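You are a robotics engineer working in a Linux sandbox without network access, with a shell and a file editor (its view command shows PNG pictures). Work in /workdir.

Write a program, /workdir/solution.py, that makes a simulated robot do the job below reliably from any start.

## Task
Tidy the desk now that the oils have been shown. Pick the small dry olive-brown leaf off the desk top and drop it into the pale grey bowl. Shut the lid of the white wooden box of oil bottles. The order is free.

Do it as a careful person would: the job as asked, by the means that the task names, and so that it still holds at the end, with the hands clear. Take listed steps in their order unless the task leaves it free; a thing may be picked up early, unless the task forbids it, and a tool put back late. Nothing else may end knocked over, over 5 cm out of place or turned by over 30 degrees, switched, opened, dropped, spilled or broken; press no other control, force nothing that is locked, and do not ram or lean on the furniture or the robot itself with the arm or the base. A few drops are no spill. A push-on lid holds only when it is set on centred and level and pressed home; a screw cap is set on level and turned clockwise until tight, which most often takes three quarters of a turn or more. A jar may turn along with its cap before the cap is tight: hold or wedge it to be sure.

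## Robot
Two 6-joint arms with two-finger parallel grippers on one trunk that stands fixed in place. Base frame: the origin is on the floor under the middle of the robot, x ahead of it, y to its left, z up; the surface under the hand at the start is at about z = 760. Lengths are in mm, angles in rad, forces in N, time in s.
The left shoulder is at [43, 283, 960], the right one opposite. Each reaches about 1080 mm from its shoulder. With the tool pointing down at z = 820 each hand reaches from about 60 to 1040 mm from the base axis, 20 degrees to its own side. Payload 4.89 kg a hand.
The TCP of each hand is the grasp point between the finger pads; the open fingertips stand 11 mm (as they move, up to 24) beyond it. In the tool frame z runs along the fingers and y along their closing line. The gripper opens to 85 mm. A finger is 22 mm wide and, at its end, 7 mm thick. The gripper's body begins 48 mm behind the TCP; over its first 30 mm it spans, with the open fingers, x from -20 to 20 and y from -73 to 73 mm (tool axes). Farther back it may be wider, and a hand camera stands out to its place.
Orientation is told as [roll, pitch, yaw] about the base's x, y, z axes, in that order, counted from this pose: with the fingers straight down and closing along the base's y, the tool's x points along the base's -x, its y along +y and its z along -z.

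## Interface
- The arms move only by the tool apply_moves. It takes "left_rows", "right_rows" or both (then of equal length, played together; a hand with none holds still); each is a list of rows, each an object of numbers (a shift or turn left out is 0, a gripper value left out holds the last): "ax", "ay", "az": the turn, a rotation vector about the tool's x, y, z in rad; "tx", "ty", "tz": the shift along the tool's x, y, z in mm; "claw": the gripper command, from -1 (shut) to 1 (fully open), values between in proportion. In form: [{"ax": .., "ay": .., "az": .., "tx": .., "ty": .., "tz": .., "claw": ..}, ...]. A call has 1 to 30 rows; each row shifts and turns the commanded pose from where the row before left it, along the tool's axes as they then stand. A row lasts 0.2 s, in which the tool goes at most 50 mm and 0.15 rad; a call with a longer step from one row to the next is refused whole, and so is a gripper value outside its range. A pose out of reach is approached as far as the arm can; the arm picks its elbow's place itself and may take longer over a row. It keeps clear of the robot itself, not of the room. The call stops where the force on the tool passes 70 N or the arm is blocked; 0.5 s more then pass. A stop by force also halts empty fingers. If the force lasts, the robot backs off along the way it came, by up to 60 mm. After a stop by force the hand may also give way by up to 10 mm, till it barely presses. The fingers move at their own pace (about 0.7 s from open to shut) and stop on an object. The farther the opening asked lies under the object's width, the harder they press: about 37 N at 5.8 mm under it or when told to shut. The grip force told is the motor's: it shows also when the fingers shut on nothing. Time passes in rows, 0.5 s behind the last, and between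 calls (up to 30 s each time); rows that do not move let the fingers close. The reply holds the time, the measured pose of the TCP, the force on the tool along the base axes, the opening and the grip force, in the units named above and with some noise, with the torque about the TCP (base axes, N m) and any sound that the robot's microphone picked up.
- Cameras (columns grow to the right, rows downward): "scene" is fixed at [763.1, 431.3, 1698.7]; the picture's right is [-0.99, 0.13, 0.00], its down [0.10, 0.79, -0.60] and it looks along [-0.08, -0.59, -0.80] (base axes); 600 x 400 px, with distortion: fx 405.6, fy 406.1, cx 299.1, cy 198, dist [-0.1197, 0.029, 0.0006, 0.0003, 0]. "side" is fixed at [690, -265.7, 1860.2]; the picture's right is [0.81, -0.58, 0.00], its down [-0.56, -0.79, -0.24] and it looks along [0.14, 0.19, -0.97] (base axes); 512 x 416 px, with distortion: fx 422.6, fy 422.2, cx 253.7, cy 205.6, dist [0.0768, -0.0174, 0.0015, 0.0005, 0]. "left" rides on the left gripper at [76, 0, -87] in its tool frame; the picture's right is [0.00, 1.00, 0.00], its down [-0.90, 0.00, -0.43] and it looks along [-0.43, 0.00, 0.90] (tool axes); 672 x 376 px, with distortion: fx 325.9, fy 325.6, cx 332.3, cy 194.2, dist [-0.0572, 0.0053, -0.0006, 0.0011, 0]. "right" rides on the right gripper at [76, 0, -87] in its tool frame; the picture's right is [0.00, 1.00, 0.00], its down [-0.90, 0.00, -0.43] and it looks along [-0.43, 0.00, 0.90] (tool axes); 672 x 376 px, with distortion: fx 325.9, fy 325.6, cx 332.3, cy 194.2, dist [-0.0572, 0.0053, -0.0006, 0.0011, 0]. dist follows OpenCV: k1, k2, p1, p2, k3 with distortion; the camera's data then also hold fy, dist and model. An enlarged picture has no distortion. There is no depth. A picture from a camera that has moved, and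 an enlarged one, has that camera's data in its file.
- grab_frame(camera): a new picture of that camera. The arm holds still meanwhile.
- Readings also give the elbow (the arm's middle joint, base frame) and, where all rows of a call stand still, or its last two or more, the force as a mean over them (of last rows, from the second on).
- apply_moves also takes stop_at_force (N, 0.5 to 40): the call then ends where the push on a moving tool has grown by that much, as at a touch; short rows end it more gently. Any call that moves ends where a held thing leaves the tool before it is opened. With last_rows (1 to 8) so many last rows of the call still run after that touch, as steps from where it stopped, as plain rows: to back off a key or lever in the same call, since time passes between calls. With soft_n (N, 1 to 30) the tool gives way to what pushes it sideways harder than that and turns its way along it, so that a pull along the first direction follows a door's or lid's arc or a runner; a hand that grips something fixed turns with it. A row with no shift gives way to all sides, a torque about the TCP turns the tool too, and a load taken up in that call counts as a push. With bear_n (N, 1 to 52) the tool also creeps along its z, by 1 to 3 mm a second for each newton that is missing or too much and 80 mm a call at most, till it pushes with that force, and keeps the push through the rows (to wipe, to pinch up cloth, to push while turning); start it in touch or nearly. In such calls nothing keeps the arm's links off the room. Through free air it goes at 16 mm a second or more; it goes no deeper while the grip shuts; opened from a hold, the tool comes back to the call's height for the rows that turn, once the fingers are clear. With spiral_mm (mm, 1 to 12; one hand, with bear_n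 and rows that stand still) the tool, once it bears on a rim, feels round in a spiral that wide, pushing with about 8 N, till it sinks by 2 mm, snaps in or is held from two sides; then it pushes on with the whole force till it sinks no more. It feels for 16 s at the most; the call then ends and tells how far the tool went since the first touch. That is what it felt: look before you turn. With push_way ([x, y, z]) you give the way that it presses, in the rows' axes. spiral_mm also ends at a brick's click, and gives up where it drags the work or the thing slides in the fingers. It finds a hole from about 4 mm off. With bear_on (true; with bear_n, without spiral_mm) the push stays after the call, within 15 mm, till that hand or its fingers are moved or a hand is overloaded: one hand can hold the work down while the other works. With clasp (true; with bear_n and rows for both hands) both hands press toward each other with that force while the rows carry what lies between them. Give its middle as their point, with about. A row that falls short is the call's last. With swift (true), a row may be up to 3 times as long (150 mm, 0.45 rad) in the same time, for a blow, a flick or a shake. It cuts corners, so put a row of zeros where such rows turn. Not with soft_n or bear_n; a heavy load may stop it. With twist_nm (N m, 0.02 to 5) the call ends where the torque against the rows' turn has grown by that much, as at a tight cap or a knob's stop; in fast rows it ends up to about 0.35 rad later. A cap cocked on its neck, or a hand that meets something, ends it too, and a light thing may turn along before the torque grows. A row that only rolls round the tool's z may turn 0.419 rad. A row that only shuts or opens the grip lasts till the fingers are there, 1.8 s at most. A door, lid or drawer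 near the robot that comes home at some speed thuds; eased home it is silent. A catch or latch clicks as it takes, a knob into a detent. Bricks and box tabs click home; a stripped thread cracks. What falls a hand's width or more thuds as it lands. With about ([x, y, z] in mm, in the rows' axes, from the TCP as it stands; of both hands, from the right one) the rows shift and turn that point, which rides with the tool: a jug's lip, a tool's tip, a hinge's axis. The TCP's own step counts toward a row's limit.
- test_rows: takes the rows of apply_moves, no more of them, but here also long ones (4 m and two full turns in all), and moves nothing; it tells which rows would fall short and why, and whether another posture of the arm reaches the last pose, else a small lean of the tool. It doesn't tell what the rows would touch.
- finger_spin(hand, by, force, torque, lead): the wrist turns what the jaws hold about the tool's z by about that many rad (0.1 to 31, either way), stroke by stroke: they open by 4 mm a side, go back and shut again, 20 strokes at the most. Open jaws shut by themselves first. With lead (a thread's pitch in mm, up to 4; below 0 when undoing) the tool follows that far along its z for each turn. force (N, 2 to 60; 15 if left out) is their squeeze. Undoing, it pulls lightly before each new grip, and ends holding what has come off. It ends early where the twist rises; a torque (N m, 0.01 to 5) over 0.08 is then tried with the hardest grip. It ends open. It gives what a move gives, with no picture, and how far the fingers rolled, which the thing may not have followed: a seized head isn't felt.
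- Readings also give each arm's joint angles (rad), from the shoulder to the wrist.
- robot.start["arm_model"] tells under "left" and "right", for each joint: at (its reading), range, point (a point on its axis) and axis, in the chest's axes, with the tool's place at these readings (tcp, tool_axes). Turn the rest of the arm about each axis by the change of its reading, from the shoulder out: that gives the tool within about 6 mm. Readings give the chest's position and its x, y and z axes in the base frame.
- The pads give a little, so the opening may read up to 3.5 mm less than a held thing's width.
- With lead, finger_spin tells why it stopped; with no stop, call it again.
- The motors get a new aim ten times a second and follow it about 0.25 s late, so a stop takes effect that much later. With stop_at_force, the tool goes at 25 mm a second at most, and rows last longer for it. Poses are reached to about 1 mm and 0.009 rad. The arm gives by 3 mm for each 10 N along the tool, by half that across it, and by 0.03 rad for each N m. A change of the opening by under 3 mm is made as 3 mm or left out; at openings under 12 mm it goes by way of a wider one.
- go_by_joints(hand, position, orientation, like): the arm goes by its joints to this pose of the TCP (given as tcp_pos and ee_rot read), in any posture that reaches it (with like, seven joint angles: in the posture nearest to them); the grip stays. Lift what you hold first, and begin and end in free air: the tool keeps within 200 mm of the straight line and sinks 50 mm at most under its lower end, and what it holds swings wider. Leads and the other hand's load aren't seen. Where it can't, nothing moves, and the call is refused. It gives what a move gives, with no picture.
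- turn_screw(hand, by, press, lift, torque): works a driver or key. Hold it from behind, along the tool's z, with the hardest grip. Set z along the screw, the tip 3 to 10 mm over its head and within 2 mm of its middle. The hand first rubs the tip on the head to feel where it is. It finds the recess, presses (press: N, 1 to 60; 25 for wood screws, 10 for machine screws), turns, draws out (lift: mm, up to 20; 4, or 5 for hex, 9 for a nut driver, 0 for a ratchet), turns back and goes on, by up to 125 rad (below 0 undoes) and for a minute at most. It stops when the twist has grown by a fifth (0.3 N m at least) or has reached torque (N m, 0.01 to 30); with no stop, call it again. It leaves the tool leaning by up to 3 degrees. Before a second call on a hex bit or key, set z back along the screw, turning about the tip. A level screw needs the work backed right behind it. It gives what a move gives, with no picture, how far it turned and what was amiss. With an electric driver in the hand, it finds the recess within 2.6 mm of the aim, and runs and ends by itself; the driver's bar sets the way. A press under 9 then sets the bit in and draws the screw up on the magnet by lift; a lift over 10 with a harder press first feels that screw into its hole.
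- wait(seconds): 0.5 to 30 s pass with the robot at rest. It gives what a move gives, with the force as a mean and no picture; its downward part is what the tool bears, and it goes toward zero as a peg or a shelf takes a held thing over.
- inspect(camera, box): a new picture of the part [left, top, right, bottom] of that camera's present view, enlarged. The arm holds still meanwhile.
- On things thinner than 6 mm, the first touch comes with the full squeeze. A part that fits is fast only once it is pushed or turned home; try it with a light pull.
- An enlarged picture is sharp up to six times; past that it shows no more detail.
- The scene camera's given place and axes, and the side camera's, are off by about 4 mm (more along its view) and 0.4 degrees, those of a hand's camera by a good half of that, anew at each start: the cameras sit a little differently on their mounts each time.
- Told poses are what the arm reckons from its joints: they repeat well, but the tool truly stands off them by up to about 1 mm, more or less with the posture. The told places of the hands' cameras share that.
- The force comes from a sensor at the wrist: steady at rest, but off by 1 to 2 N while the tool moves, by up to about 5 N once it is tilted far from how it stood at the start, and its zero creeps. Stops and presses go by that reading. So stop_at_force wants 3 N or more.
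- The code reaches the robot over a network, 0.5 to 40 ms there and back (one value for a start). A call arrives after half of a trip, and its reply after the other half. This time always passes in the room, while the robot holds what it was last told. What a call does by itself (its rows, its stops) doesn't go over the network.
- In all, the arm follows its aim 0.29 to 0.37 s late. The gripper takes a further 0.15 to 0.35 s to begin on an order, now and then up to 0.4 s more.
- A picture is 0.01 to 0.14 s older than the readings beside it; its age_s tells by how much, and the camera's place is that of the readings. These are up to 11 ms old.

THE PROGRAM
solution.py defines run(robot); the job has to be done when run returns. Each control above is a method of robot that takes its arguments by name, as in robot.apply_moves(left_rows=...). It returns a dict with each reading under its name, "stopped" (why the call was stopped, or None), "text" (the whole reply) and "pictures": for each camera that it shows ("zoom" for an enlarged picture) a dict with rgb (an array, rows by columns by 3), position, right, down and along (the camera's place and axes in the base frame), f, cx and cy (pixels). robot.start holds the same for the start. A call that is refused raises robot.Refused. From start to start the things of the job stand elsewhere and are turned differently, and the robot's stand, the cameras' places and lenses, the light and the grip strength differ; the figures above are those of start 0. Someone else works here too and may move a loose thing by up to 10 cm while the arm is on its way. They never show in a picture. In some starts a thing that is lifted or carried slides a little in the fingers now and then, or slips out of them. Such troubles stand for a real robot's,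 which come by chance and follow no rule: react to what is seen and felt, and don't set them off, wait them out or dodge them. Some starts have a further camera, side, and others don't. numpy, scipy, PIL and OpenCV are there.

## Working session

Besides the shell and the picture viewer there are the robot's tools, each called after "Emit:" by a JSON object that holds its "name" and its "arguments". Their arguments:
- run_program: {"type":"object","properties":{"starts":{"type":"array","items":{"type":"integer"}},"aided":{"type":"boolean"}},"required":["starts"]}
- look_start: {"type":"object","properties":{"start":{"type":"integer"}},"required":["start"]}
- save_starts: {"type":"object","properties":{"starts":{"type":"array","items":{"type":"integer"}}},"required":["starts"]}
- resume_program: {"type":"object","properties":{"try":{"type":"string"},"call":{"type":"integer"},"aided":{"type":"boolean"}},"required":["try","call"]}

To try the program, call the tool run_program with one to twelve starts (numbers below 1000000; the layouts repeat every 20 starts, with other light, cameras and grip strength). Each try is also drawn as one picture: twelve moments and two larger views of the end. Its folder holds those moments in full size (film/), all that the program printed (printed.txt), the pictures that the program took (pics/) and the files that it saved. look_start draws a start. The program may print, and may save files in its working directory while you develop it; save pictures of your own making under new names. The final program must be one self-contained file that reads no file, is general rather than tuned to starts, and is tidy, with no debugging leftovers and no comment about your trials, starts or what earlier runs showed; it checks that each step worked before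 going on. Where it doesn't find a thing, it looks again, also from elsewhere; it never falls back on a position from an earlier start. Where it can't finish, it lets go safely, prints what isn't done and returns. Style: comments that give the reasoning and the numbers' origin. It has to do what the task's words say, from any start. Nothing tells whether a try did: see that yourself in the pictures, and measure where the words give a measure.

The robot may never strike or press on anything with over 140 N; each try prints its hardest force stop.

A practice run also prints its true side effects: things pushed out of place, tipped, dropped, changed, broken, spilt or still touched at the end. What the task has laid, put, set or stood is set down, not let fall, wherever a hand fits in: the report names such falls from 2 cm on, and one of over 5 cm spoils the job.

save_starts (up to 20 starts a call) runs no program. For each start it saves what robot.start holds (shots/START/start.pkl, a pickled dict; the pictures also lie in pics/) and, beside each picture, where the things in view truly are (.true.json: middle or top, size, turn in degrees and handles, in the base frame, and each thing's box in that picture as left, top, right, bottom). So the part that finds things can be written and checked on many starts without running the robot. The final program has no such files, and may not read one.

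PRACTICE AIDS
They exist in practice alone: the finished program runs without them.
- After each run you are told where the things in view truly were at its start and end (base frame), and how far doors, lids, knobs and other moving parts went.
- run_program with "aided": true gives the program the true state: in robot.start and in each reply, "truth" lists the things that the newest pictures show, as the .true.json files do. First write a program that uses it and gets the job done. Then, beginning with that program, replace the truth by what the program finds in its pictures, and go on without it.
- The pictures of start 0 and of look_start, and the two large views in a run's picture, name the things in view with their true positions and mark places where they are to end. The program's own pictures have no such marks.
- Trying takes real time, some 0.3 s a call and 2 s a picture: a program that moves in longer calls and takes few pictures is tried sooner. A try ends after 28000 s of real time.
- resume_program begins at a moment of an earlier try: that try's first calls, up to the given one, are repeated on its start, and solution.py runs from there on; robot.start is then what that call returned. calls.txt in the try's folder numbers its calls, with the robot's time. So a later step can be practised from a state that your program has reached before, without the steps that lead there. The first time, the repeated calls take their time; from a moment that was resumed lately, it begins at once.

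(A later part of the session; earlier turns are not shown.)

```bash
cd /workdir && sed -n 330,760p solution.py
```

```text
    def excess(feature):
        """Over the mean of the wood nearby."""
        return (feature - blur(feature * wood, 20) / (blur(wood, 20) + 1e-3)) * wood

    # The lamp's glint is yellowish too, but unlike the leaf it adds much blue.
    glint = np.maximum(excess(np.log(blue + 10)) - 0.15, 0)
    olive = blur(excess(hue(rgb)) - 0.25 * glint, 1.0)
    found = []
    for row, column in peaks(np.where(olive > 0.05, blur(olive, 2), 0), 25, 60):
        window = np.s_[max(row - 32, 0):row + 33, max(column - 32, 0):column + 33]
        contrast = olive[row, column]
        labels, _ = ndimage.label(olive[window] > 0.45 * contrast)
        spot = labels == labels[row - window[0].start, column - window[1].start]
        if not 40 < spot.sum() < 480:               # it covers 210 mm^2 lying flat, 70 on its edge
            continue
        points = places[window][spot]
        spread, directions = np.linalg.eigh(np.cov(points[:, :2].T))
        width, length = 4 * np.sqrt(spread)         # an ellipse's diameters
        distance = ndimage.distance_transform_edt(~spot)
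        ring = (distance > 4) & (distance < 14) & telling[window]
        bare = ring & wood[window] & (np.abs(olive[window]) < 0.4 * contrast)
        if (11 < length < 34 and 3.5 < width < 22 and contrast < 0.33
                and seen[window][distance < 3].all() and bare.sum() > 0.6 * max(ring.sum(), 500)
                and red[window][spot].mean() < 1.03 * red[window][bare].mean()):
            score = min(contrast, 0.15) * (bare.sum() / ring.sum()) ** 2
            if score > 0.065:                       # the leaf has 0.08 to 0.15, stains 0.06 at most
                found.append(Leaf(at_height(points.mean(axis=0), DESK_Z),
                                  np.arctan2(directions[1, 1], directions[0, 1]), score))
    return sorted(found, key=lambda leaf: -leaf.score)


def bowl_match(view):
    """The best match of a pale disc with the rim's radius: its score (0 to 1) and centre."""
    scale = 2.0
    rgb, seen, places = view.from_above(RIM_Z, scale)
    radius = BOWL_RADIUS / scale
    size = int(radius) + 4
    # In blue the bowl is three times as bright as the desk. All clear edges count alike,
    # so the score is the share of the rim along which it gets brighter inward.
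    by_row, by_column = np.gradient(blur(np.log(rgb[..., 2] + 15), 1.0))
    usable = cv2.erode(seen.astype(np.uint8), np.ones((5, 5)))
    weight = usable / (np.hypot(by_row, by_column) + 0.03)
    x, y = np.meshgrid(np.arange(-size, size + 1), np.arange(-size, size + 1))
    rim = np.exp(-0.5 * (np.hypot(x, y) - radius) ** 2)
    rim /= rim.sum()
    inward = -(correlate(by_column * weight, rim * x) + correlate(by_row * weight, rim * y)) / radius
    inside = disc(radius - 3, size)
    pale = correlate(is_pale(rgb) & seen, inside) / (correlate(seen, inside) + 1)
    score = inward / np.maximum(correlate(usable, rim), 0.5) * (pale > 0.8)
    best = np.unravel_index(score.argmax(), score.shape)
    return score[best], places[best]


def see_bowl(view):
    """The middle of the bowl's rim, or None."""
    score, centre = bowl_match(view)
    return centre if score > 0.64 else None


def see_over_bowl(view, bowl):
    """Is it grey all round the spot where the bowl's floor should be?"""
    rgb, seen, _ = view.from_above(DESK_Z + BOWL_FLOOR, 1.0, bowl, BOWL_FOOT)
    return seen.any() and is_pale(rgb[seen]).mean() > 0.75


def see_leaf_in_bowl(view, bowl):
    """Is there a leaf-sized patch of colour on the bowl's grey inside?"""
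    rgb, seen, places = view.from_above(DESK_Z + BOWL_FLOOR, 1.0, bowl, 130)
    share = (view.position[2] - RIM_Z) / (view.position[2] - DESK_Z - BOWL_FLOOR)
    at_rim = view.position + share * (places - view.position)   # where each ray passes the rim
    inside = seen & (np.linalg.norm(at_rim - bowl, axis=-1) < BOWL_RADIUS - 6)
    if not inside.any():
        return False
    colour = saturation(blur(rgb, 1.0))
    labels, _ = ndimage.label(inside & (colour > np.median(colour[inside]) + 0.22))
    return any(30 < area < 700 for area in np.bincount(labels.ravel())[1:])


def box_edges(box, eye):
    """Points on those edges of body and lid that face the eye, and the edges' directions."""
    hinge, body, lid = box_frames(box)
    parts = ((body, BODY_BOUNDS), (lid, LID_BOUNDS))
    points, directions = [], []
    for axes, bounds in parts:
        mouth = np.array([[BOX_WALL - BOX_WIDTH / 2, BOX_WALL, 0],
                          [BOX_WIDTH / 2 - BOX_WALL, BOX_DEPTH - BOX_WALL, 0]])
        for block in (bounds, mouth):
            for a, b in itertools.combinations(np.unique(corners(block.T), axis=0), 2):
                if np.count_nonzero(a != b) == 1:
                    shares = np.linspace(0.1, 0.9, int(np.abs(b - a).max() / 12) + 1)[:, None]
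                    points.extend(hinge + (a + shares * (b - a)) @ axes.T)
                    directions.extend([axes @ np.sign(b - a)] * len(shares))
    points, directions = np.array(points), np.array(directions)
    shown = np.ones(len(points), bool)
    for axes, (low, high) in parts:     # slab test of the line of sight, on blocks 0.5 mm smaller
        start, ray = (points - hinge) @ axes, (eye - points) @ axes + 1e-9
        cuts = np.stack([(low + 0.5 - start) / ray, (high - 0.5 - start) / ray])
        shown &= np.maximum(cuts.min(axis=0).max(axis=1), 0) > cuts.max(axis=0).min(axis=1)
    if box.lid < deg(5):                # shut: the joint is a hairline, the mouth is hidden
        shown &= np.abs(points[:, 2] - HINGE_Z) > 1
    return points[shown], directions[shown]


def edge_scores(view, box, moves):
    """How well the box's edges lie on the picture's, for each of these shifts.

    1 would mean a sharp edge all along the model; a true fit has 0.4 to 0.5.
    """
    points, directions = box_edges(box, view.position)
    along = view.pixels(points + directions) - view.pixels(points)
    along /= np.linalg.norm(along, axis=1, keepdims=True) + 1e-6
    slopes, seen = view.sample(view.slopes, points + moves[:, None])
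    # Slopes across an edge count for it, slopes along it against: clutter cancels out.
    votes = (slopes ** 2).sum(axis=-1) - 2 * (slopes * along).sum(axis=-1) ** 2
    return (votes * seen).sum(axis=1) / np.maximum(seen.sum(axis=1), 0.7 * len(points))


def fit_box(views, guess, shifts, yaws, lids):
    """The (score, box) that suits all views best, among these changes of a guess."""
    moves = corners([shifts, shifts, (0,)])
    fits = []
    for yaw, lid in itertools.product(yaws, lids):
        box = Box(guess.centre, wrap(guess.yaw + yaw), guess.lid + lid)
        scores = np.mean([edge_scores(view, box, moves) for view in views], axis=0)
        fits.append((scores.max(), box._replace(centre=box.centre + moves[scores.argmax()])))
    return max(fits, key=lambda fit: fit[0])


def cap_grid(view):
    """The best match of three rows of three bottle caps: its score, middle and direction.

    The caps are 21 mm across, stand 34 mm apart, and are pale among dark bottles.
    """
    scale = 2.0
    rgb, seen, places = view.from_above(HINGE_Z, scale)
    cap, surround = disc(8 / scale, 10), disc(18 / scale, 10) - disc(13 / scale, 10)
    contrast = correlate(np.log(rgb[..., 2] + 15), cap / cap.sum() - surround / surround.sum())
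    whole = correlate(is_pale(rgb) & seen, cap) > 0.8 * cap.sum()
    # Each cap counts once, however bright, and may stand 4 mm off its place.
    caps = np.tanh(np.maximum(contrast, 0) * whole / 0.6)
    caps = blur(cv2.dilate(caps, disc(4 / scale, 2).astype(np.uint8)), 1.0)
    spots = corners([(-34, 0, 34), (-34, 0, 34), (0,)]) / scale
    matches = []
    for yaw in deg(np.arange(0, 90, 5)):
        grid = np.zeros((51, 51))
        for x, y, _ in np.rint(spots @ turn(yaw * UP).T).astype(int):
            grid[25 + y, 25 + x] = 1 / 9
        score = correlate(caps, grid)
        best = np.unravel_index(score.argmax(), score.shape)
        matches.append((score[best], at_height(places[best], DESK_Z), yaw))
    return max(matches, key=lambda match: match[0])


def lid_is_plain(view, box):
    """Is the top of this shut box pale and even, apart from its faint lettering?"""
    hinge, _, lid = box_frames(box)
    along, front = np.meshgrid(np.arange(-48, 49, 2), np.arange(8, 113, 2))
    rgb, seen = view.sample(view.rgb, hinge + np.dstack([along, front, along * 0 + LID_THICK]) @ lid.T)
    if seen.mean() < 0.7:
        return False
    rgb = rgb[seen]
    return (is_pale(rgb) & (rgb[:, 1] > 0.7 * np.median(rgb[:, 1]))).mean() > 0.9


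def lid_support(view, box):
    """How much of the open lid's outline is box-coloured rather than desk-coloured.

    In units of the lid's area, -1 to 1. The raw wood inside has a saturation under 0.5.
    """
    hinge, body, lid = box_frames(box)
    outline = np.zeros_like(view.clear)
    for axes, bounds, value in ((lid, LID_BOUNDS, 1), (body, BODY_BOUNDS, 0)):
        pixels = view.pixels(hinge + corners(bounds.T) @ axes.T)
        if (pixels == -1).all(axis=1).any():
            return 0.0
        cv2.fillConvexPoly(outline, cv2.convexHull(pixels.astype(np.int32)), value)
    votes = np.where(saturation(view.rgb[(outline & view.clear) > 0]) < 0.53, 1, -2).sum()
    pixel = np.linalg.norm(hinge - view.position) / view.camera["f"]
    return np.clip(votes * pixel ** 2 / (BOX_WIDTH * BOX_DEPTH), -1, 1)


def see_open_box(views):
    """The open box, known by its caps, or None. Each of its sides is tried for the hinge."""
    score, centre, yaw = max(map(cap_grid, views), key=lambda match: match[0])
    if score < CAPS_SURE:
        return None
    fits = []
    for quarter in deg([0, 90, 180, 270]):
        _, box = fit_box(views, Box(centre, yaw + quarter, deg(87)), np.arange(-8, 9, 2),
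                         deg([-3, 0, 3]), deg(np.arange(-24, 25, 4)))
        score, box = fit_box(views, box, np.arange(-2, 3), deg(np.arange(-2, 3)), deg(np.arange(-6, 7, 2)))
        fits.append((score, np.mean([lid_support(view, box) for view in views]), box))
    score, support, box = max(fits, key=lambda fit: fit[0] + 0.2 * fit[1])
    return box if score > 0.3 and support > 0.15 else None


def see_shut_box(view, box):
    """The box with its lid down, where it was or else within 10 cm of there; or None."""
    shut = box._replace(lid=0.0)
    for shifts, yaws in ((np.arange(-6, 7, 2), [0]), (np.arange(-104, 105, 2), np.arange(-30, 31, 3))):
        _, found = fit_box([view], shut, shifts, deg(yaws), [0])
        score, found = fit_box([view], found, np.arange(-2, 3), deg(np.arange(-2, 3)), [0])
        if score > 0.3 and lid_is_plain(view, found):
            return found
    return None


def doubtful(points, views):
    """Which points may lie inside some thing: those seen, but never against bare wood."""
    seen_at_all, free = np.zeros(len(points), bool), np.zeros(len(points), bool)
    for view in views:
        rgb, seen = view.sample(view.rgb, points[None])
        seen_at_all |= seen[0]
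        free |= seen[0] & is_woody(rgb[0]) & (saturation(rgb[0]) > 0.55)    # the floor has 0.4
    return seen_at_all & ~free

# ----------------------------------------------------------------------------- the arm

class Reach:
    """The right arm's kinematics, from the model that the robot tells at the start."""

    MIN_BEND = 0.35     # at the elbow: leaves about 12 mm of reach for the model's 6 mm error

    def __init__(self, start):
        model = start["arm_model"]["right"]
        chest = np.array(start["chest position"], float)
        real = [i for i, axis in enumerate(model["axis"]) if np.any(axis)]
        self.home = np.array(model["at"])[real]
        self.limits = np.array(model["range"])[real]
        self.points = np.array(model["point"])[real] + chest
        self.axes = np.array(model["axis"])[real]
        self.tcp = np.array(model["tcp"]) + chest
        self.tool = np.array(model["tool_axes"]).T

    def bearing(self, point):
        """The direction in which a point lies from the arm's base."""
        return np.arctan2(point[1] - self.points[0, 1], point[0] - self.points[0, 0])

    def _forward(self, joints):
        rotation, shift, points, axes = np.eye(3), np.zeros(3), [], []
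        steps = turn(self.axes * (joints - self.home)[:, None])
        for point, axis, step in zip(self.points, self.axes, steps):
            points.append(rotation @ point + shift)
            axes.append(rotation @ axis)
            shift = shift + rotation @ (point - step @ point)
            rotation = rotation @ step
        return rotation @ self.tcp + shift, rotation @ self.tool, np.array(points), np.array(axes)

    def wrist(self, pose):
        """The places of the three wrist joints at this pose, or None if it is out of reach."""
        lever = 300.0   # weighs turns against shifts: about the hand's length
        goal = tool_axes(pose.heading, pose.lean)
        joints = self.home.copy()
        for _ in range(40):
            tcp, tool, points, axes = self._forward(joints)
            error = np.r_[pose.tcp - tcp, lever * Rotation.from_matrix(goal @ tool.T).as_rotvec()]
            if np.linalg.norm(error) < 1:
                return points[3:] if joints[2] >= self.MIN_BEND else None
            jacobian = np.vstack([np.cross(axes, tcp - points).T, lever * axes.T])
            step = jacobian.T @ np.linalg.solve(jacobian @ jacobian.T + 100 * np.eye(6), error)
            joints = np.clip(joints + step * min(1, 0.3 / np.abs(step).max()), *self.limits.T)
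        return None

    def allows(self, *poses):
        return all(self.wrist(pose) is not None for pose in poses)


class Hand:
    """Moves one hand through poses and keeps its latest readings."""

    def __init__(self, robot, side):
        self.robot, self.side, self.readings = robot, side, robot.start

    @property
    def opening(self):
        return self.readings[f"{self.side}_width"]

    @property
    def axes(self):
        return Rotation.from_euler("xyz", self.readings[f"{self.side}_ee_rot"]).as_matrix() @ FINGERS_DOWN

    @property
    def pose(self):
        _, closing, fingers = self.axes.T
        heading = np.arctan2(-closing[0], closing[1])
        return Pose(np.array(self.readings[f"{self.side}_tcp_pos"], float), heading,
                    np.arctan2(fingers @ level(heading), -fingers[2]))

    def _play(self, rows, **options):
        self.readings = self.robot.apply_moves(**{f"{self.side}_rows": rows}, **options)
        return self.readings["stopped"]

    def move(self, *poses, step=35.0, touch=None):
        """Go through the poses, step mm a row. Returns why it stopped early, or None.

        With touch (N) the move is slow and ends where the hand meets that much force.
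        Heading and lean change evenly, so the wrist never turns through its end stop.
        """
        here, axes, rows = self.pose, self.axes, []
        for goal in poses:
            shift = goal.tcp - here.tcp
            swing = np.array([goal.heading - here.heading, goal.lean - here.lean])
            # 0.12 rad a row stays under the limit of 0.15 with the readings' error added.
            count = int(max(np.linalg.norm(shift) / step, np.linalg.norm(swing) / 0.12)) + 1
            for done in np.arange(1, count + 1) / count:
                after = tool_axes(*([here.heading, here.lean] + done * swing))
                values = np.r_[axes.T @ shift / count, Rotation.from_matrix(axes.T @ after).as_rotvec()]
                rows.append(dict(zip(("tx", "ty", "tz", "ax", "ay", "az"), map(float, values))))
                axes = after
            here = goal
        options = {"stop_at_force": touch} if touch else {}
        for first in range(0, len(rows), 30):
            stopped = self._play(rows[first:first + 30], **options)
            if stopped:
                return stopped
        return None

    def go(self, *poses, step=35.0, touch=None):
        """Like move, where nothing should be in the way: the last pose has to be reached."""
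        stopped = self.move(*poses, step=step, touch=touch)
        if stopped:
            raise Setback(f"the hand was stopped: {stopped}")
        if np.linalg.norm(self.pose.tcp - poses[-1].tcp) > 8:
            raise Setback("the arm fell short of its pose")

    def _set_fingers(self, openings):
        self._play([{"claw": 2 * float(opening) / FULL_OPENING - 1} for opening in openings])

    def open_to(self, opening):
        """Set the fingers' opening; 0 grips."""
        if opening == 0 or abs(opening - self.opening) > 3:     # smaller changes aren't made
            self._set_fingers([opening])

    def close_in(self):
        """Narrow the fingers by the least steps there are: a leaf hit at full speed may shoot away."""
        self._set_fingers(np.arange(self.opening - 3.1, 7, -3.1))

    def grip(self):
        """Shut the fingers. Is there something between them, if only the leaf by its faces?"""
        self.open_to(0)
        return self.opening > LEAF_THICK / 2


# ----------------------------------------------------------------------------- the job

LOW_FLOOR = SHUT_Z + 19     # the hand travels above this: the shut box is the highest low thing
HIGH_FLOOR = HINGE_Z + BOX_DEPTH + 38                   # and above this near the open lid
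PARKED = Pose(np.array([420.0, 330.0, 1170.0]), 0.0, 0.0)   # the left hand, by its own shoulder
# Spots to aim the camera at, and from how far round, to cover the desk within the arm's reach.
LOOKOUTS = (((850, -380), 0.0), ((780, -100), 0.0), ((880, 0), 0.4), ((950, -250), -0.5), ((650, -300), 0.0))

LOOK_HEIGHTS = (LOW_FLOOR - DESK_Z, 25)     # of the fingertips, on the way down to the leaf
STRADDLE = 40.0     # an opening that fits on the bowl's floor and spares a leaf in its middle

Grip = namedtuple("Grip", "pose opening")


class Job:
    """The two steps, and what is known of the desk so far."""

    def __init__(self, robot):
        self.robot = robot
        self.reach = Reach(robot.start)
        self.hand = Hand(robot, "right")
        self.box = self.bowl = None
        self.leaf_near = None       # where the leaf was last seen or held
        self.taken_from = None      # the pose in which the leaf now held was gripped
        self.failed_grips = []
        self.slid = np.zeros(3)     # how far the hand has dragged the bowl
        self.overview = []          # the latest pictures of the whole desk

    # ------------------------------------------------------------------------- looking

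    def in_the_open(self, points, margin):
        """Plants, fish bowl and lamp stand behind the box. Are these points in front of its hinge's line?"""
        if self.box is None:
            return True
        hinge, body, _ = box_frames(self.box)
        return np.all((points - hinge) @ body[:, 1] > margin)

    def roomy(self, pose):
        """Is the pose in reach, with the wrist's joints (55 mm in radius) 25 mm clear of the tall things?"""
        wrist = self.reach.wrist(pose)
        return wrist is not None and self.in_the_open(wrist, 80)

    def view_pose(self, target, distance, floor, swing, high, least_lean):
        """The most upright pose that shows the target, high rad above the picture's middle.

        The fingers fill the picture below its middle. swing: how far round to the right the
        camera goes. A target too far off for that is looked at from farther away.
        """
        heading = self.reach.bearing(target) + swing
        for extra, lean in itertools.product((0, 80, 160), np.arange(least_lean, deg(51), deg(5))):
            slant = lean + CAMERA_SLANT - high
            camera = target - (distance + extra) * (np.sin(slant) * level(heading) - np.cos(slant) * UP)
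            pose = Pose(camera - tool_axes(heading, lean) @ CAMERA_AT, heading, lean)
            pose = raised(pose, floor, self.hand.opening)
            if self.roomy(pose):
                return pose
        return None

    def look(self):
        picture = self.robot.grab_frame(camera="right")["pictures"]["right"]
        return View(picture, self.hand.pose, self.hand.opening)

    def looks_at(self, target, distance, floor, swings, high=deg(8), least_lean=0.0):
        """Views of a point from one side after another, for as long as the caller asks."""
        for swing in swings:
            pose = self.view_pose(target, distance, floor, swing, high, least_lean)
            if pose is not None:
                self.hand.go(pose)
                yield self.look()

    def fixed_views(self):
        for camera in ("scene", "side"):
            if camera in self.robot.start["pictures"]:
                yield View(self.robot.grab_frame(camera=camera)["pictures"][camera])

    def survey(self, aside=0.0):
        """Views of the whole desk: the hand camera's from high up, then the fixed cameras'."""
        self.overview = []
        lookouts = (self.looks_at(at_height(spot, DESK_Z), 520, HIGH_FLOOR + 20, [swing + aside], high=0.0)
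                    for spot, swing in LOOKOUTS)
        for view in itertools.chain(itertools.chain.from_iterable(lookouts), self.fixed_views()):
            self.overview.append(view)
            yield view

    def rise(self, floor):
        """Draw the fingers straight back until the whole hand is above the floor."""
        missing = floor - lowest(self.hand.pose, self.hand.opening)
```

```bash
cd /workdir && sed -n 760,1183p solution.py
```

```text
        missing = floor - lowest(self.hand.pose, self.hand.opening)
        if missing > 2:
            self.hand.go(drawn_back(self.hand.pose, missing), step=15)

    def draw_back(self, floor):
        """Rise as far as the arm can. A slip of the leaf may cut the first move short."""
        for _ in range(2):
            with suppress(Setback, self.robot.Refused):
                self.rise(floor)

    def attempts(self, count, step, floor):
        """Try a step up to count times, drawing back after each setback. Did it work?"""
        for attempt in range(count):
            try:
                step(attempt)
                return True
            except (Setback, self.robot.Refused) as why:
                print(f"{step.__name__}, attempt {attempt + 1}: {why}")
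                self.draw_back(floor)
                if isinstance(why, DeadEnd):
                    break
        return False

    # ------------------------------------------------------------------------- the lid

    def box_places(self):
        """Rough places of the open box, from more and more views."""
        if self.box is not None:
            yield self.box.centre
        for view in itertools.chain(self.fixed_views(), self.survey()):
            score, centre, _ = cap_grid(view)
            if score > CAPS_SURE:
                yield centre

    def box_views(self, centre, swings):
        # From the front right the lid hides no caps, and the arm stays away from the plant.
        return self.looks_at(at_height(centre, SHUT_Z), 360, HIGH_FLOOR, swings, high=deg(14))

    def measure_box(self):
        """Fit the box to two close views: in one alone, the lid's angle is ambiguous."""
        for centre in itertools.islice(self.box_places(), 4):
            views = list(self.box_views(centre, (0.7, 0.3)))
            box = see_open_box(views) if views else None
            if box is None and views and self.box is not None:
                shut = see_shut_box(views[-1], self.box)
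                if shut is not None:    # it looks shut but didn't feel so: go over it again
                    box = shut._replace(lid=self.box.lid)
            if box is not None:
                self.box = box
                return
        if self.box is None:
            raise Setback("the open box is nowhere to be seen")

    def lid_path(self):
        """Poses above and behind the lid, and the arc on which the fingertips bring it down."""
        heading = self.reach.bearing(self.box.centre)

        def beside_lid(angle, out, lean):
            """Fingertips near the lid's free edge, where it takes least force; out: from its mouth."""
            hinge, _, lid = box_frames(self.box._replace(lid=angle))
            tips = hinge + lid @ [-15, BOX_DEPTH - 17, out]
            return Pose(tips - TIP * tool_axes(heading, lean)[:, 2], heading, lean)

        # From 30 degrees on, the hand's body passes over the lid's edge rather than into it.
        for lean in deg(np.arange(30, 61, 5)):
            behind = beside_lid(self.box.lid, LID_THICK + 42, lean)
            # 14 mm off the top, the fingers' sides just touch it; the last pose lies well in it.
            arc = [beside_lid(angle, LID_THICK + 14, lean) for angle in np.linspace(self.box.lid, 0, 9)]
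            path = [raised(behind, HIGH_FLOOR - 10, 0), behind, *arc, beside_lid(0, LID_THICK - 2, lean)]
            if self.reach.allows(*path):
                return path
        raise Setback("the lid is out of reach")

    def shut_lid(self, attempt):
        self.measure_box()
        above, behind, *arc = self.lid_path()
        self.hand.go(above)
        self.hand.go(behind, step=10, touch=5)
        # The lid yields to under 5 N, so the first firm touch is on the shut box.
        self.hand.move(*arc, step=10, touch=5 + 3 * attempt)
        felt_at = lowest(self.hand.pose, 0)
        self.hand.go(raised(self.hand.pose, felt_at + 50, 0), step=15)
        if abs(felt_at - SHUT_Z) > 4:
            raise Setback(f"the fingers stopped {felt_at - SHUT_Z:.0f} mm above the shut lid's height")
        for view in self.box_views(self.box.centre, (0.3, 0.7)):
            shut = see_shut_box(view, self.box)
            if shut is not None:
                self.box = shut
                return
        raise Setback("the lid doesn't look shut")

    # ------------------------------------------------------------------------ the leaf

    def track_bowl(self, view):
        """Take the bowl's place from this view. Was it in there?"""
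        bowl = see_bowl(view)
        if bowl is None or not self.in_the_open(bowl, 0):     # the fish bowl is round and grey too
            return False
        self.bowl = bowl
        return True

    def bowl_views(self):
        return self.looks_at(self.bowl, 230, LOW_FLOOR + 15, (0.0, 0.7, -0.7), high=deg(8))

    def find_bowl(self):
        """Look where it last was, then all over the desk."""
        nearby = self.bowl_views() if self.bowl is not None else ()
        if not any(map(self.track_bowl, itertools.chain(nearby, self.survey()))):
            self.bowl = None
            raise Setback("the bowl is nowhere to be seen")

    def leaf_is_in_bowl(self):
        for _ in range(2):
            bowl_seen = False
            for view in self.bowl_views():
                if self.track_bowl(view):
                    bowl_seen = True
                    if see_leaf_in_bowl(view, self.bowl):
                        return True
            if bowl_seen:
                break
            self.find_bowl()
        return False

    def leaf_among(self, views, spot):
        """The leaf and the first of these views that shows it, within 150 mm of the spot."""
        for view in views:
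            self.track_bowl(view)
            leaves = see_leaves(view, self.bowl, spot, 180)
            if leaves:
                self.leaf_near = leaves[0].centre
                return leaves[0], view
        return None

    def leaf_close_up(self, spot):
        views = self.looks_at(at_height(spot, DESK_Z), 260, LOW_FLOOR + 10, (0.0, 0.8, -0.8))
        return self.leaf_among(views, spot)

    def leaf_under_rim(self):
        """Look in under the bowl's overhang from every side in reach. That takes a slant of 25 degrees."""
        def views():
            for swing in deg([0, -45, 45, -90, 90, -125, 125]):
                foot = at_height(self.bowl, DESK_Z) - 55 * level(self.reach.bearing(self.bowl) + swing)
                yield from self.looks_at(foot, 260, LOW_FLOOR + 10, [swing], high=deg(12), least_lean=deg(20))
        return self.leaf_among(views(), self.bowl)

    def search_leaf(self):
        """Survey the desk and look closely at each leaf-like spot; then again from another side."""
        for aside in (0.0, 0.6):
            tried = []
            for view in self.survey(aside):
                self.track_bowl(view)
                for leaf in see_leaves(view, self.bowl)[:2]:
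                    if all(apart(leaf.centre, spot) > 40 for spot in tried):
                        tried.append(leaf.centre)
                        found = self.leaf_close_up(leaf.centre)
                        if found:
                            return found
            found = self.leaf_under_rim() if self.bowl is not None else None
            if found:
                return found
        raise DeadEnd("the leaf is nowhere to be seen")

    def gap(self, points):
        """The least gap between these points and the bowl or the box."""
        return min(gap_to_bowl(points, self.bowl), gap_to_box(points, self.box))

    def clearance(self, pose, opening):
        """The gap that the hand keeps on its way in to this pose."""
        points = np.vstack([hand_points(drawn_back(pose, height), opening) for height in (0, 40, 80)])
        return self.gap(points[points[:, 2] < HINGE_Z + BOX_DEPTH])

    def grip_options(self, leaf):
        """Ways to pinch the leaf, with their costs. Best is upright, with the pads square to it."""
        leans = (0, *range(15, 41, 5), *range(-35, -14, 5))     # in degrees, like swing and askew
        for swing, lean in itertools.product(range(-180, 180, 10), leans):
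            pose = tip_pose(leaf.centre, wrap(leaf.yaw + deg(swing)), deg(lean))
            twist = abs(wrap(pose.heading - self.reach.bearing(leaf.centre)))
            failures = sum(apart(pose.tcp, old.tcp) < 25 and abs(wrap(pose.heading - old.heading)) < 0.4
                           for old in self.failed_grips)
            askew = abs((swing + 90) % 180 - 90)    # 0: across its width; 90: by its tips
            # Upright pads reach the desk all along their width and turn the leaf straight. Leaning
            # ones are low at one edge only, and ride up on a corner that meets them beside it.
            if lean and 10 < askew < 90:
                continue
            if failures > 1 or twist > deg(125):    # that stays inside the last joint's range
                continue
            cost = {0: 0, 90: 4}.get(askew, 25) + 8 * bool(lean) + 0.3 * abs(lean) + 3 * twist + 20 * failures
            # 11 mm to spare at each pad, for the camera's error and the leaf's curl.
            opening = 22 + np.hypot(LEAF_LENGTH * np.sin(deg(askew)), LEAF_WIDTH * np.cos(deg(askew)))
            yield cost, Grip(pose, opening)

    def plan_grip(self, leaf, view):
        """The cheapest grip for which there is room and reach, with the leaf in sight; or None."""
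        best_cost, best = np.inf, None
        for cost, grip in sorted(self.grip_options(leaf), key=lambda option: option[0]):
            if cost >= best_cost:
                break
            looks = [drawn_back(grip.pose, height) for height in LOOK_HEIGHTS]
            sight = np.vstack([np.linspace(leaf.centre, camera_place(pose), 25) for pose in looks])
            gap = self.clearance(*grip)
            if gap < 6 or self.gap(sight) < 10 or not all(map(self.roomy, (grip.pose, *looks))):
                continue
            # Other things, such as the keyboard, are known only as what hides the wood.
            points = hand_points(*grip)
            lowness = np.exp((DESK_Z - points[:, 2]) / 30)
            risk = np.average(doubtful(points, [view, *self.overview]), weights=lowness)
            cost += 2 * max(20 - gap, 0) + 150 * risk
            if cost < best_cost:
                best_cost, best = cost, grip
        return best

    def leaf_again(self, leaf):
        found = self.leaf_among([self.look()], leaf.centre)
        if not found:
            raise Setback("the leaf is no longer in view")
        return found

    def hover(self, leaf, view):
        """Go over the leaf, and plan anew while it looks different from there. Returns leaf and grip."""
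        for _ in range(4):
            grip = self.plan_grip(leaf, view)
            if grip is None:
                self.make_room(leaf)
                raise Setback("a grip had no room, which has now been made")
            self.hand.open_to(grip.opening)
            self.hand.go(drawn_back(grip.pose, LOOK_HEIGHTS[0]))
            self.failed_grips.append(grip.pose)     # until it has worked
            planned, (leaf, view) = leaf, self.leaf_again(leaf)
            aligned = abs(np.sin(leaf.yaw - planned.yaw)) < np.sin(deg(7))
            if aligned and apart(leaf.centre, planned.centre) < 8 and self.clearance(*grip) > 3:
                return leaf, Grip(tip_pose(leaf.centre, grip.pose.heading, grip.pose.lean), grip.opening)
        raise Setback("the leaf doesn't look the same twice")

    def pick(self, leaf, view):
        """Pinch the leaf off the desk, with a last look just before."""
        leaf, (pose, opening) = self.hover(leaf, view)
        self.hand.go(drawn_back(pose, LOOK_HEIGHTS[1]), step=10, touch=4)
        if apart(self.leaf_again(leaf)[0].centre, leaf.centre) > 10:
            raise Setback("the leaf has been moved")
        # The leaf is 3 mm thick, so the tips have to rest on the desk: feel for it, straight down.
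        self.hand.go(raised(pose, DESK_Z + 8, opening), step=5, touch=4)
        self.hand.move(shifted(pose, -6 * UP), step=2, touch=3)
        if lowest(self.hand.pose, opening) > DESK_Z + LEAF_THICK / 2:
            raise Setback("the fingers met something above the desk")
        # 2 mm more of the arm's give are 7 N, which keep the tips down while they shut.
        self.hand.go(shifted(self.hand.pose, -2 * UP))
        self.hand.close_in()
        if not self.hand.grip():
            self.hand.open_to(opening)
            raise Setback("the fingers shut on nothing")
        self.failed_grips.clear()
        self.taken_from = self.hand.pose
        self.hand.go(raised(self.hand.pose, DESK_Z + 8, opening), step=5)
        self.rise(LOW_FLOOR)

    def drop_pose(self):
        """The leaf 15 mm over the middle of the bowl's floor, the hand as upright as it gets."""
        spot = at_height(self.bowl, DESK_Z + BOWL_FLOOR + 15)
        for swing, lean in itertools.product((0.0, 0.4), deg(np.arange(0, 41, 5))):
            pose = tip_pose(spot, self.reach.bearing(spot) + swing, lean)
            if self.roomy(pose) and self.roomy(raised(pose, LOW_FLOOR, 0)) and self.clearance(pose, 30) > 5:
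                return pose
        raise Setback("the bowl is out of reach")

    def drop(self):
        """Carry the leaf over the bowl, make sure of the bowl, go down into it and let go."""
        for _ in range(4):
            pose = self.drop_pose()
            self.hand.go(raised(pose, LOW_FLOOR, 0), step=25)
            aimed_at = self.bowl
            if not self.track_bowl(self.look()):
                self.find_bowl()
            if apart(self.bowl, aimed_at) < 15:
                break
        else:
            raise Setback("the bowl isn't under the hand")
        pose = self.drop_pose()
        self.hand.move(raised(pose, RIM_Z + 10, 0), pose, step=10, touch=4)
        if not self.hand.grip():
            raise Setback("the leaf has slipped out")
        if np.linalg.norm(self.hand.pose.tcp - pose.tcp) > LEAF_LENGTH / 2:     # it may hang out that far
            raise Setback("the hand met something on its way into the bowl")
        if not see_over_bowl(self.look(), self.bowl):
            raise Setback("the bowl has been moved")
        self.hand.open_to(self.hand.opening + 14)
        self.taken_from = None
        self.hand.go(raised(self.hand.pose, LOW_FLOOR, 0), step=15)

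    def find_leaf(self):
        """The leaf on the desk and a close view of it; None if it lies in the bowl."""
        if self.taken_from is not None:     # it slipped out somewhere under the hand
            self.taken_from, self.leaf_near = None, self.hand.pose.tcp
        if self.bowl is not None and self.leaf_is_in_bowl():    # this also checks the bowl's place
            return None
        found = self.leaf_close_up(self.leaf_near) if self.leaf_near is not None else None
        return found or self.search_leaf()

    def tidy_leaf(self, attempt):
        """Go on from whatever the last attempt left: the leaf held, on the desk or in the bowl."""
        held = self.hand.grip()
        found = None if held else self.find_leaf()
        if self.bowl is None:
            self.find_bowl()
        if found:
            self.pick(*found)
        elif not held:
            return
        self.drop()
        self.leaf_near = self.bowl
        self.hand.open_to(0)
        if not self.leaf_is_in_bowl():
            raise Setback("the leaf isn't to be seen in the bowl")

    def let_go(self, attempt):
        """If the leaf is still held, lay it back where it was taken."""
        if self.taken_from is not None and self.hand.grip():
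            self.hand.go(drawn_back(self.taken_from, LOW_FLOOR - DESK_Z), step=25)
            self.hand.move(self.taken_from, step=5, touch=3)
            self.hand.open_to(self.hand.opening + 14)
            self.taken_from = None
            self.rise(LOW_FLOOR)

    # ------------------------------------------------------- where a grip has no room

    def can_drag(self, pose, shift, opening):
        """Is there reach from the press to the travel height at both ends, and room on the way down?"""
        ends = [shifted(pose, move + height * UP) for move in (0, shift) for height in (-20, 90)]
        return all(map(self.roomy, ends)) and self.clearance(pose, opening) > 4

    def drag(self, pose, shift):
        """From 10 mm over a thing, press the fingertips on it and drag it over the desk."""
        self.hand.go(pose, step=10, touch=4)
        self.hand.move(shifted(pose, -20 * UP), step=2, touch=3)
        # 6 mm of the arm's give are 12 N or more: enough for the tips to hold the bowl better than the desk.
        pressed = shifted(self.hand.pose, -6 * UP)
        self.hand.go(pressed, shifted(pressed, shift), shifted(pressed, shift + 20 * UP), step=5)
        self.rise(LOW_FLOOR)

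    def rake_leaf(self, leaf):
        """Drag the leaf away from the box. Could the fingertips get at it?

        A part of their face is enough, but it has to lie flat: leaning, it slips off.
        """
        heading = max((wrap(self.box.yaw + quarter) for quarter in deg([0, 90, 180, 270])),
                      key=lambda side: gap_to_box(leaf.centre - 50 * level(side), self.box))
        away = -level(heading)
        for lean, short in itertools.product(deg([0, 5]), (0, 4, 8, 12)):
            pose = tip_pose(leaf.centre + short * away + (LEAF_THICK + 10) * UP, heading, lean)
            if self.can_drag(pose, 40 * away, 0) and self.clearance(shifted(pose, 40 * away), 0) > 4:
                self.hand.go(raised(pose, LOW_FLOOR, 0))
                self.hand.open_to(0)
                self.drag(pose, 40 * away)
                return True
        return False

    def slide_start(self, shift):
        """The pose over the bowl's floor from which the hand can drag it that far, or None."""
        spot = at_height(self.bowl, DESK_Z + BOWL_FLOOR + 10)
        poses = (tip_pose(spot, self.reach.bearing(spot), lean) for lean in deg(np.arange(0, 36, 5)))
        return next((pose for pose in poses if self.can_drag(pose, shift, STRADDLE)), None)

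    def slide_bowl(self, shift):
        """Drag the bowl by its floor: a push on its wall would tip it."""
        pose, before = self.slide_start(shift), self.bowl
        if pose is None:
            raise DeadEnd("the bowl is out of reach")
        self.hand.open_to(STRADDLE)
        self.hand.go(raised(pose, LOW_FLOOR, 0))
        if not self.track_bowl(self.look()) or apart(self.bowl, before) > 10:
            raise Setback("the bowl has been moved")
        self.drag(shifted(pose, self.bowl - before), shift)
        self.slid, self.bowl = self.slid + shift, before + shift
        self.hand.open_to(0)
        self.find_bowl()
        self.slid = self.slid + self.bowl - (before + shift)

    def shift_for_bowl(self, leaf):
        """The shortest slide over bare desk that leaves the hand room at the leaf, or None."""
        wanted = max(BOWL_RADIUS + 60, apart(self.bowl, leaf.centre) + 30)
        views = list(self.survey())
        for length, way in itertools.product(range(35, 126, 15), deg(np.arange(0, 360, 10))):
            shift = length * level(way)
            goal = at_height(self.bowl + shift, DESK_Z)
            # 50 mm beyond its foot: that covers the error in where the desk is seen to end.
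            fan = np.array([level(way + side) for side in np.linspace(-1.5, 1.5, 21)])
            ahead = goal + (BOWL_FOOT + 50) * fan
            if (apart(goal, leaf.centre) > wanted and shift @ (self.bowl - leaf.centre) > 0
                    and doubtful(ahead, views).sum() < 2 and self.slide_start(shift)
                    and gap_to_box(goal, self.box) > BOWL_RADIUS + 10):
                return shift
        return None

    def make_room(self, leaf):
        """Part the leaf from the box or the bowl. Beyond 55 and 250 mm, neither is in a grip's way."""
        if gap_to_box(leaf.centre, self.box) < 55 and self.rake_leaf(leaf):
            return
        shift = self.shift_for_bowl(leaf) if apart(leaf.centre, self.bowl) < 250 else None
        if shift is None:
            raise DeadEnd("the hand can't get at the leaf where it lies")
        self.slide_bowl(shift)

    def put_bowl_back(self, attempt):
        """Undo the hand's own slides, to well within the 5 cm allowed."""
        if np.linalg.norm(self.slid) > 15:
            self.find_bowl()
            self.slide_bowl(-self.slid)
        if np.linalg.norm(self.slid) > 15:
            raise Setback(f"the bowl stands {np.linalg.norm(self.slid):.0f} mm from its place")


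def run(robot):
    job = Job(robot)
    Hand(robot, "left").move(PARKED)
    job.hand.open_to(0)
    # The lid comes first: shut, it is no longer in the way of the hand.
    lid_done = job.attempts(4, job.shut_lid, HIGH_FLOOR)
    leaf_done = job.attempts(12, job.tidy_leaf, LOW_FLOOR)
    job.attempts(2, job.let_go, LOW_FLOOR)
    if not job.attempts(3, job.put_bowl_back, LOW_FLOOR):
        print("NOT DONE: the bowl isn't back in its place.")
    job.draw_back(LOW_FLOOR + 50)
    print("The lid is shut." if lid_done else "NOT DONE: the lid of the oil box isn't shut.")
    print("The leaf lies in the bowl." if leaf_done else "NOT DONE: the leaf isn't in the bowl.")
```

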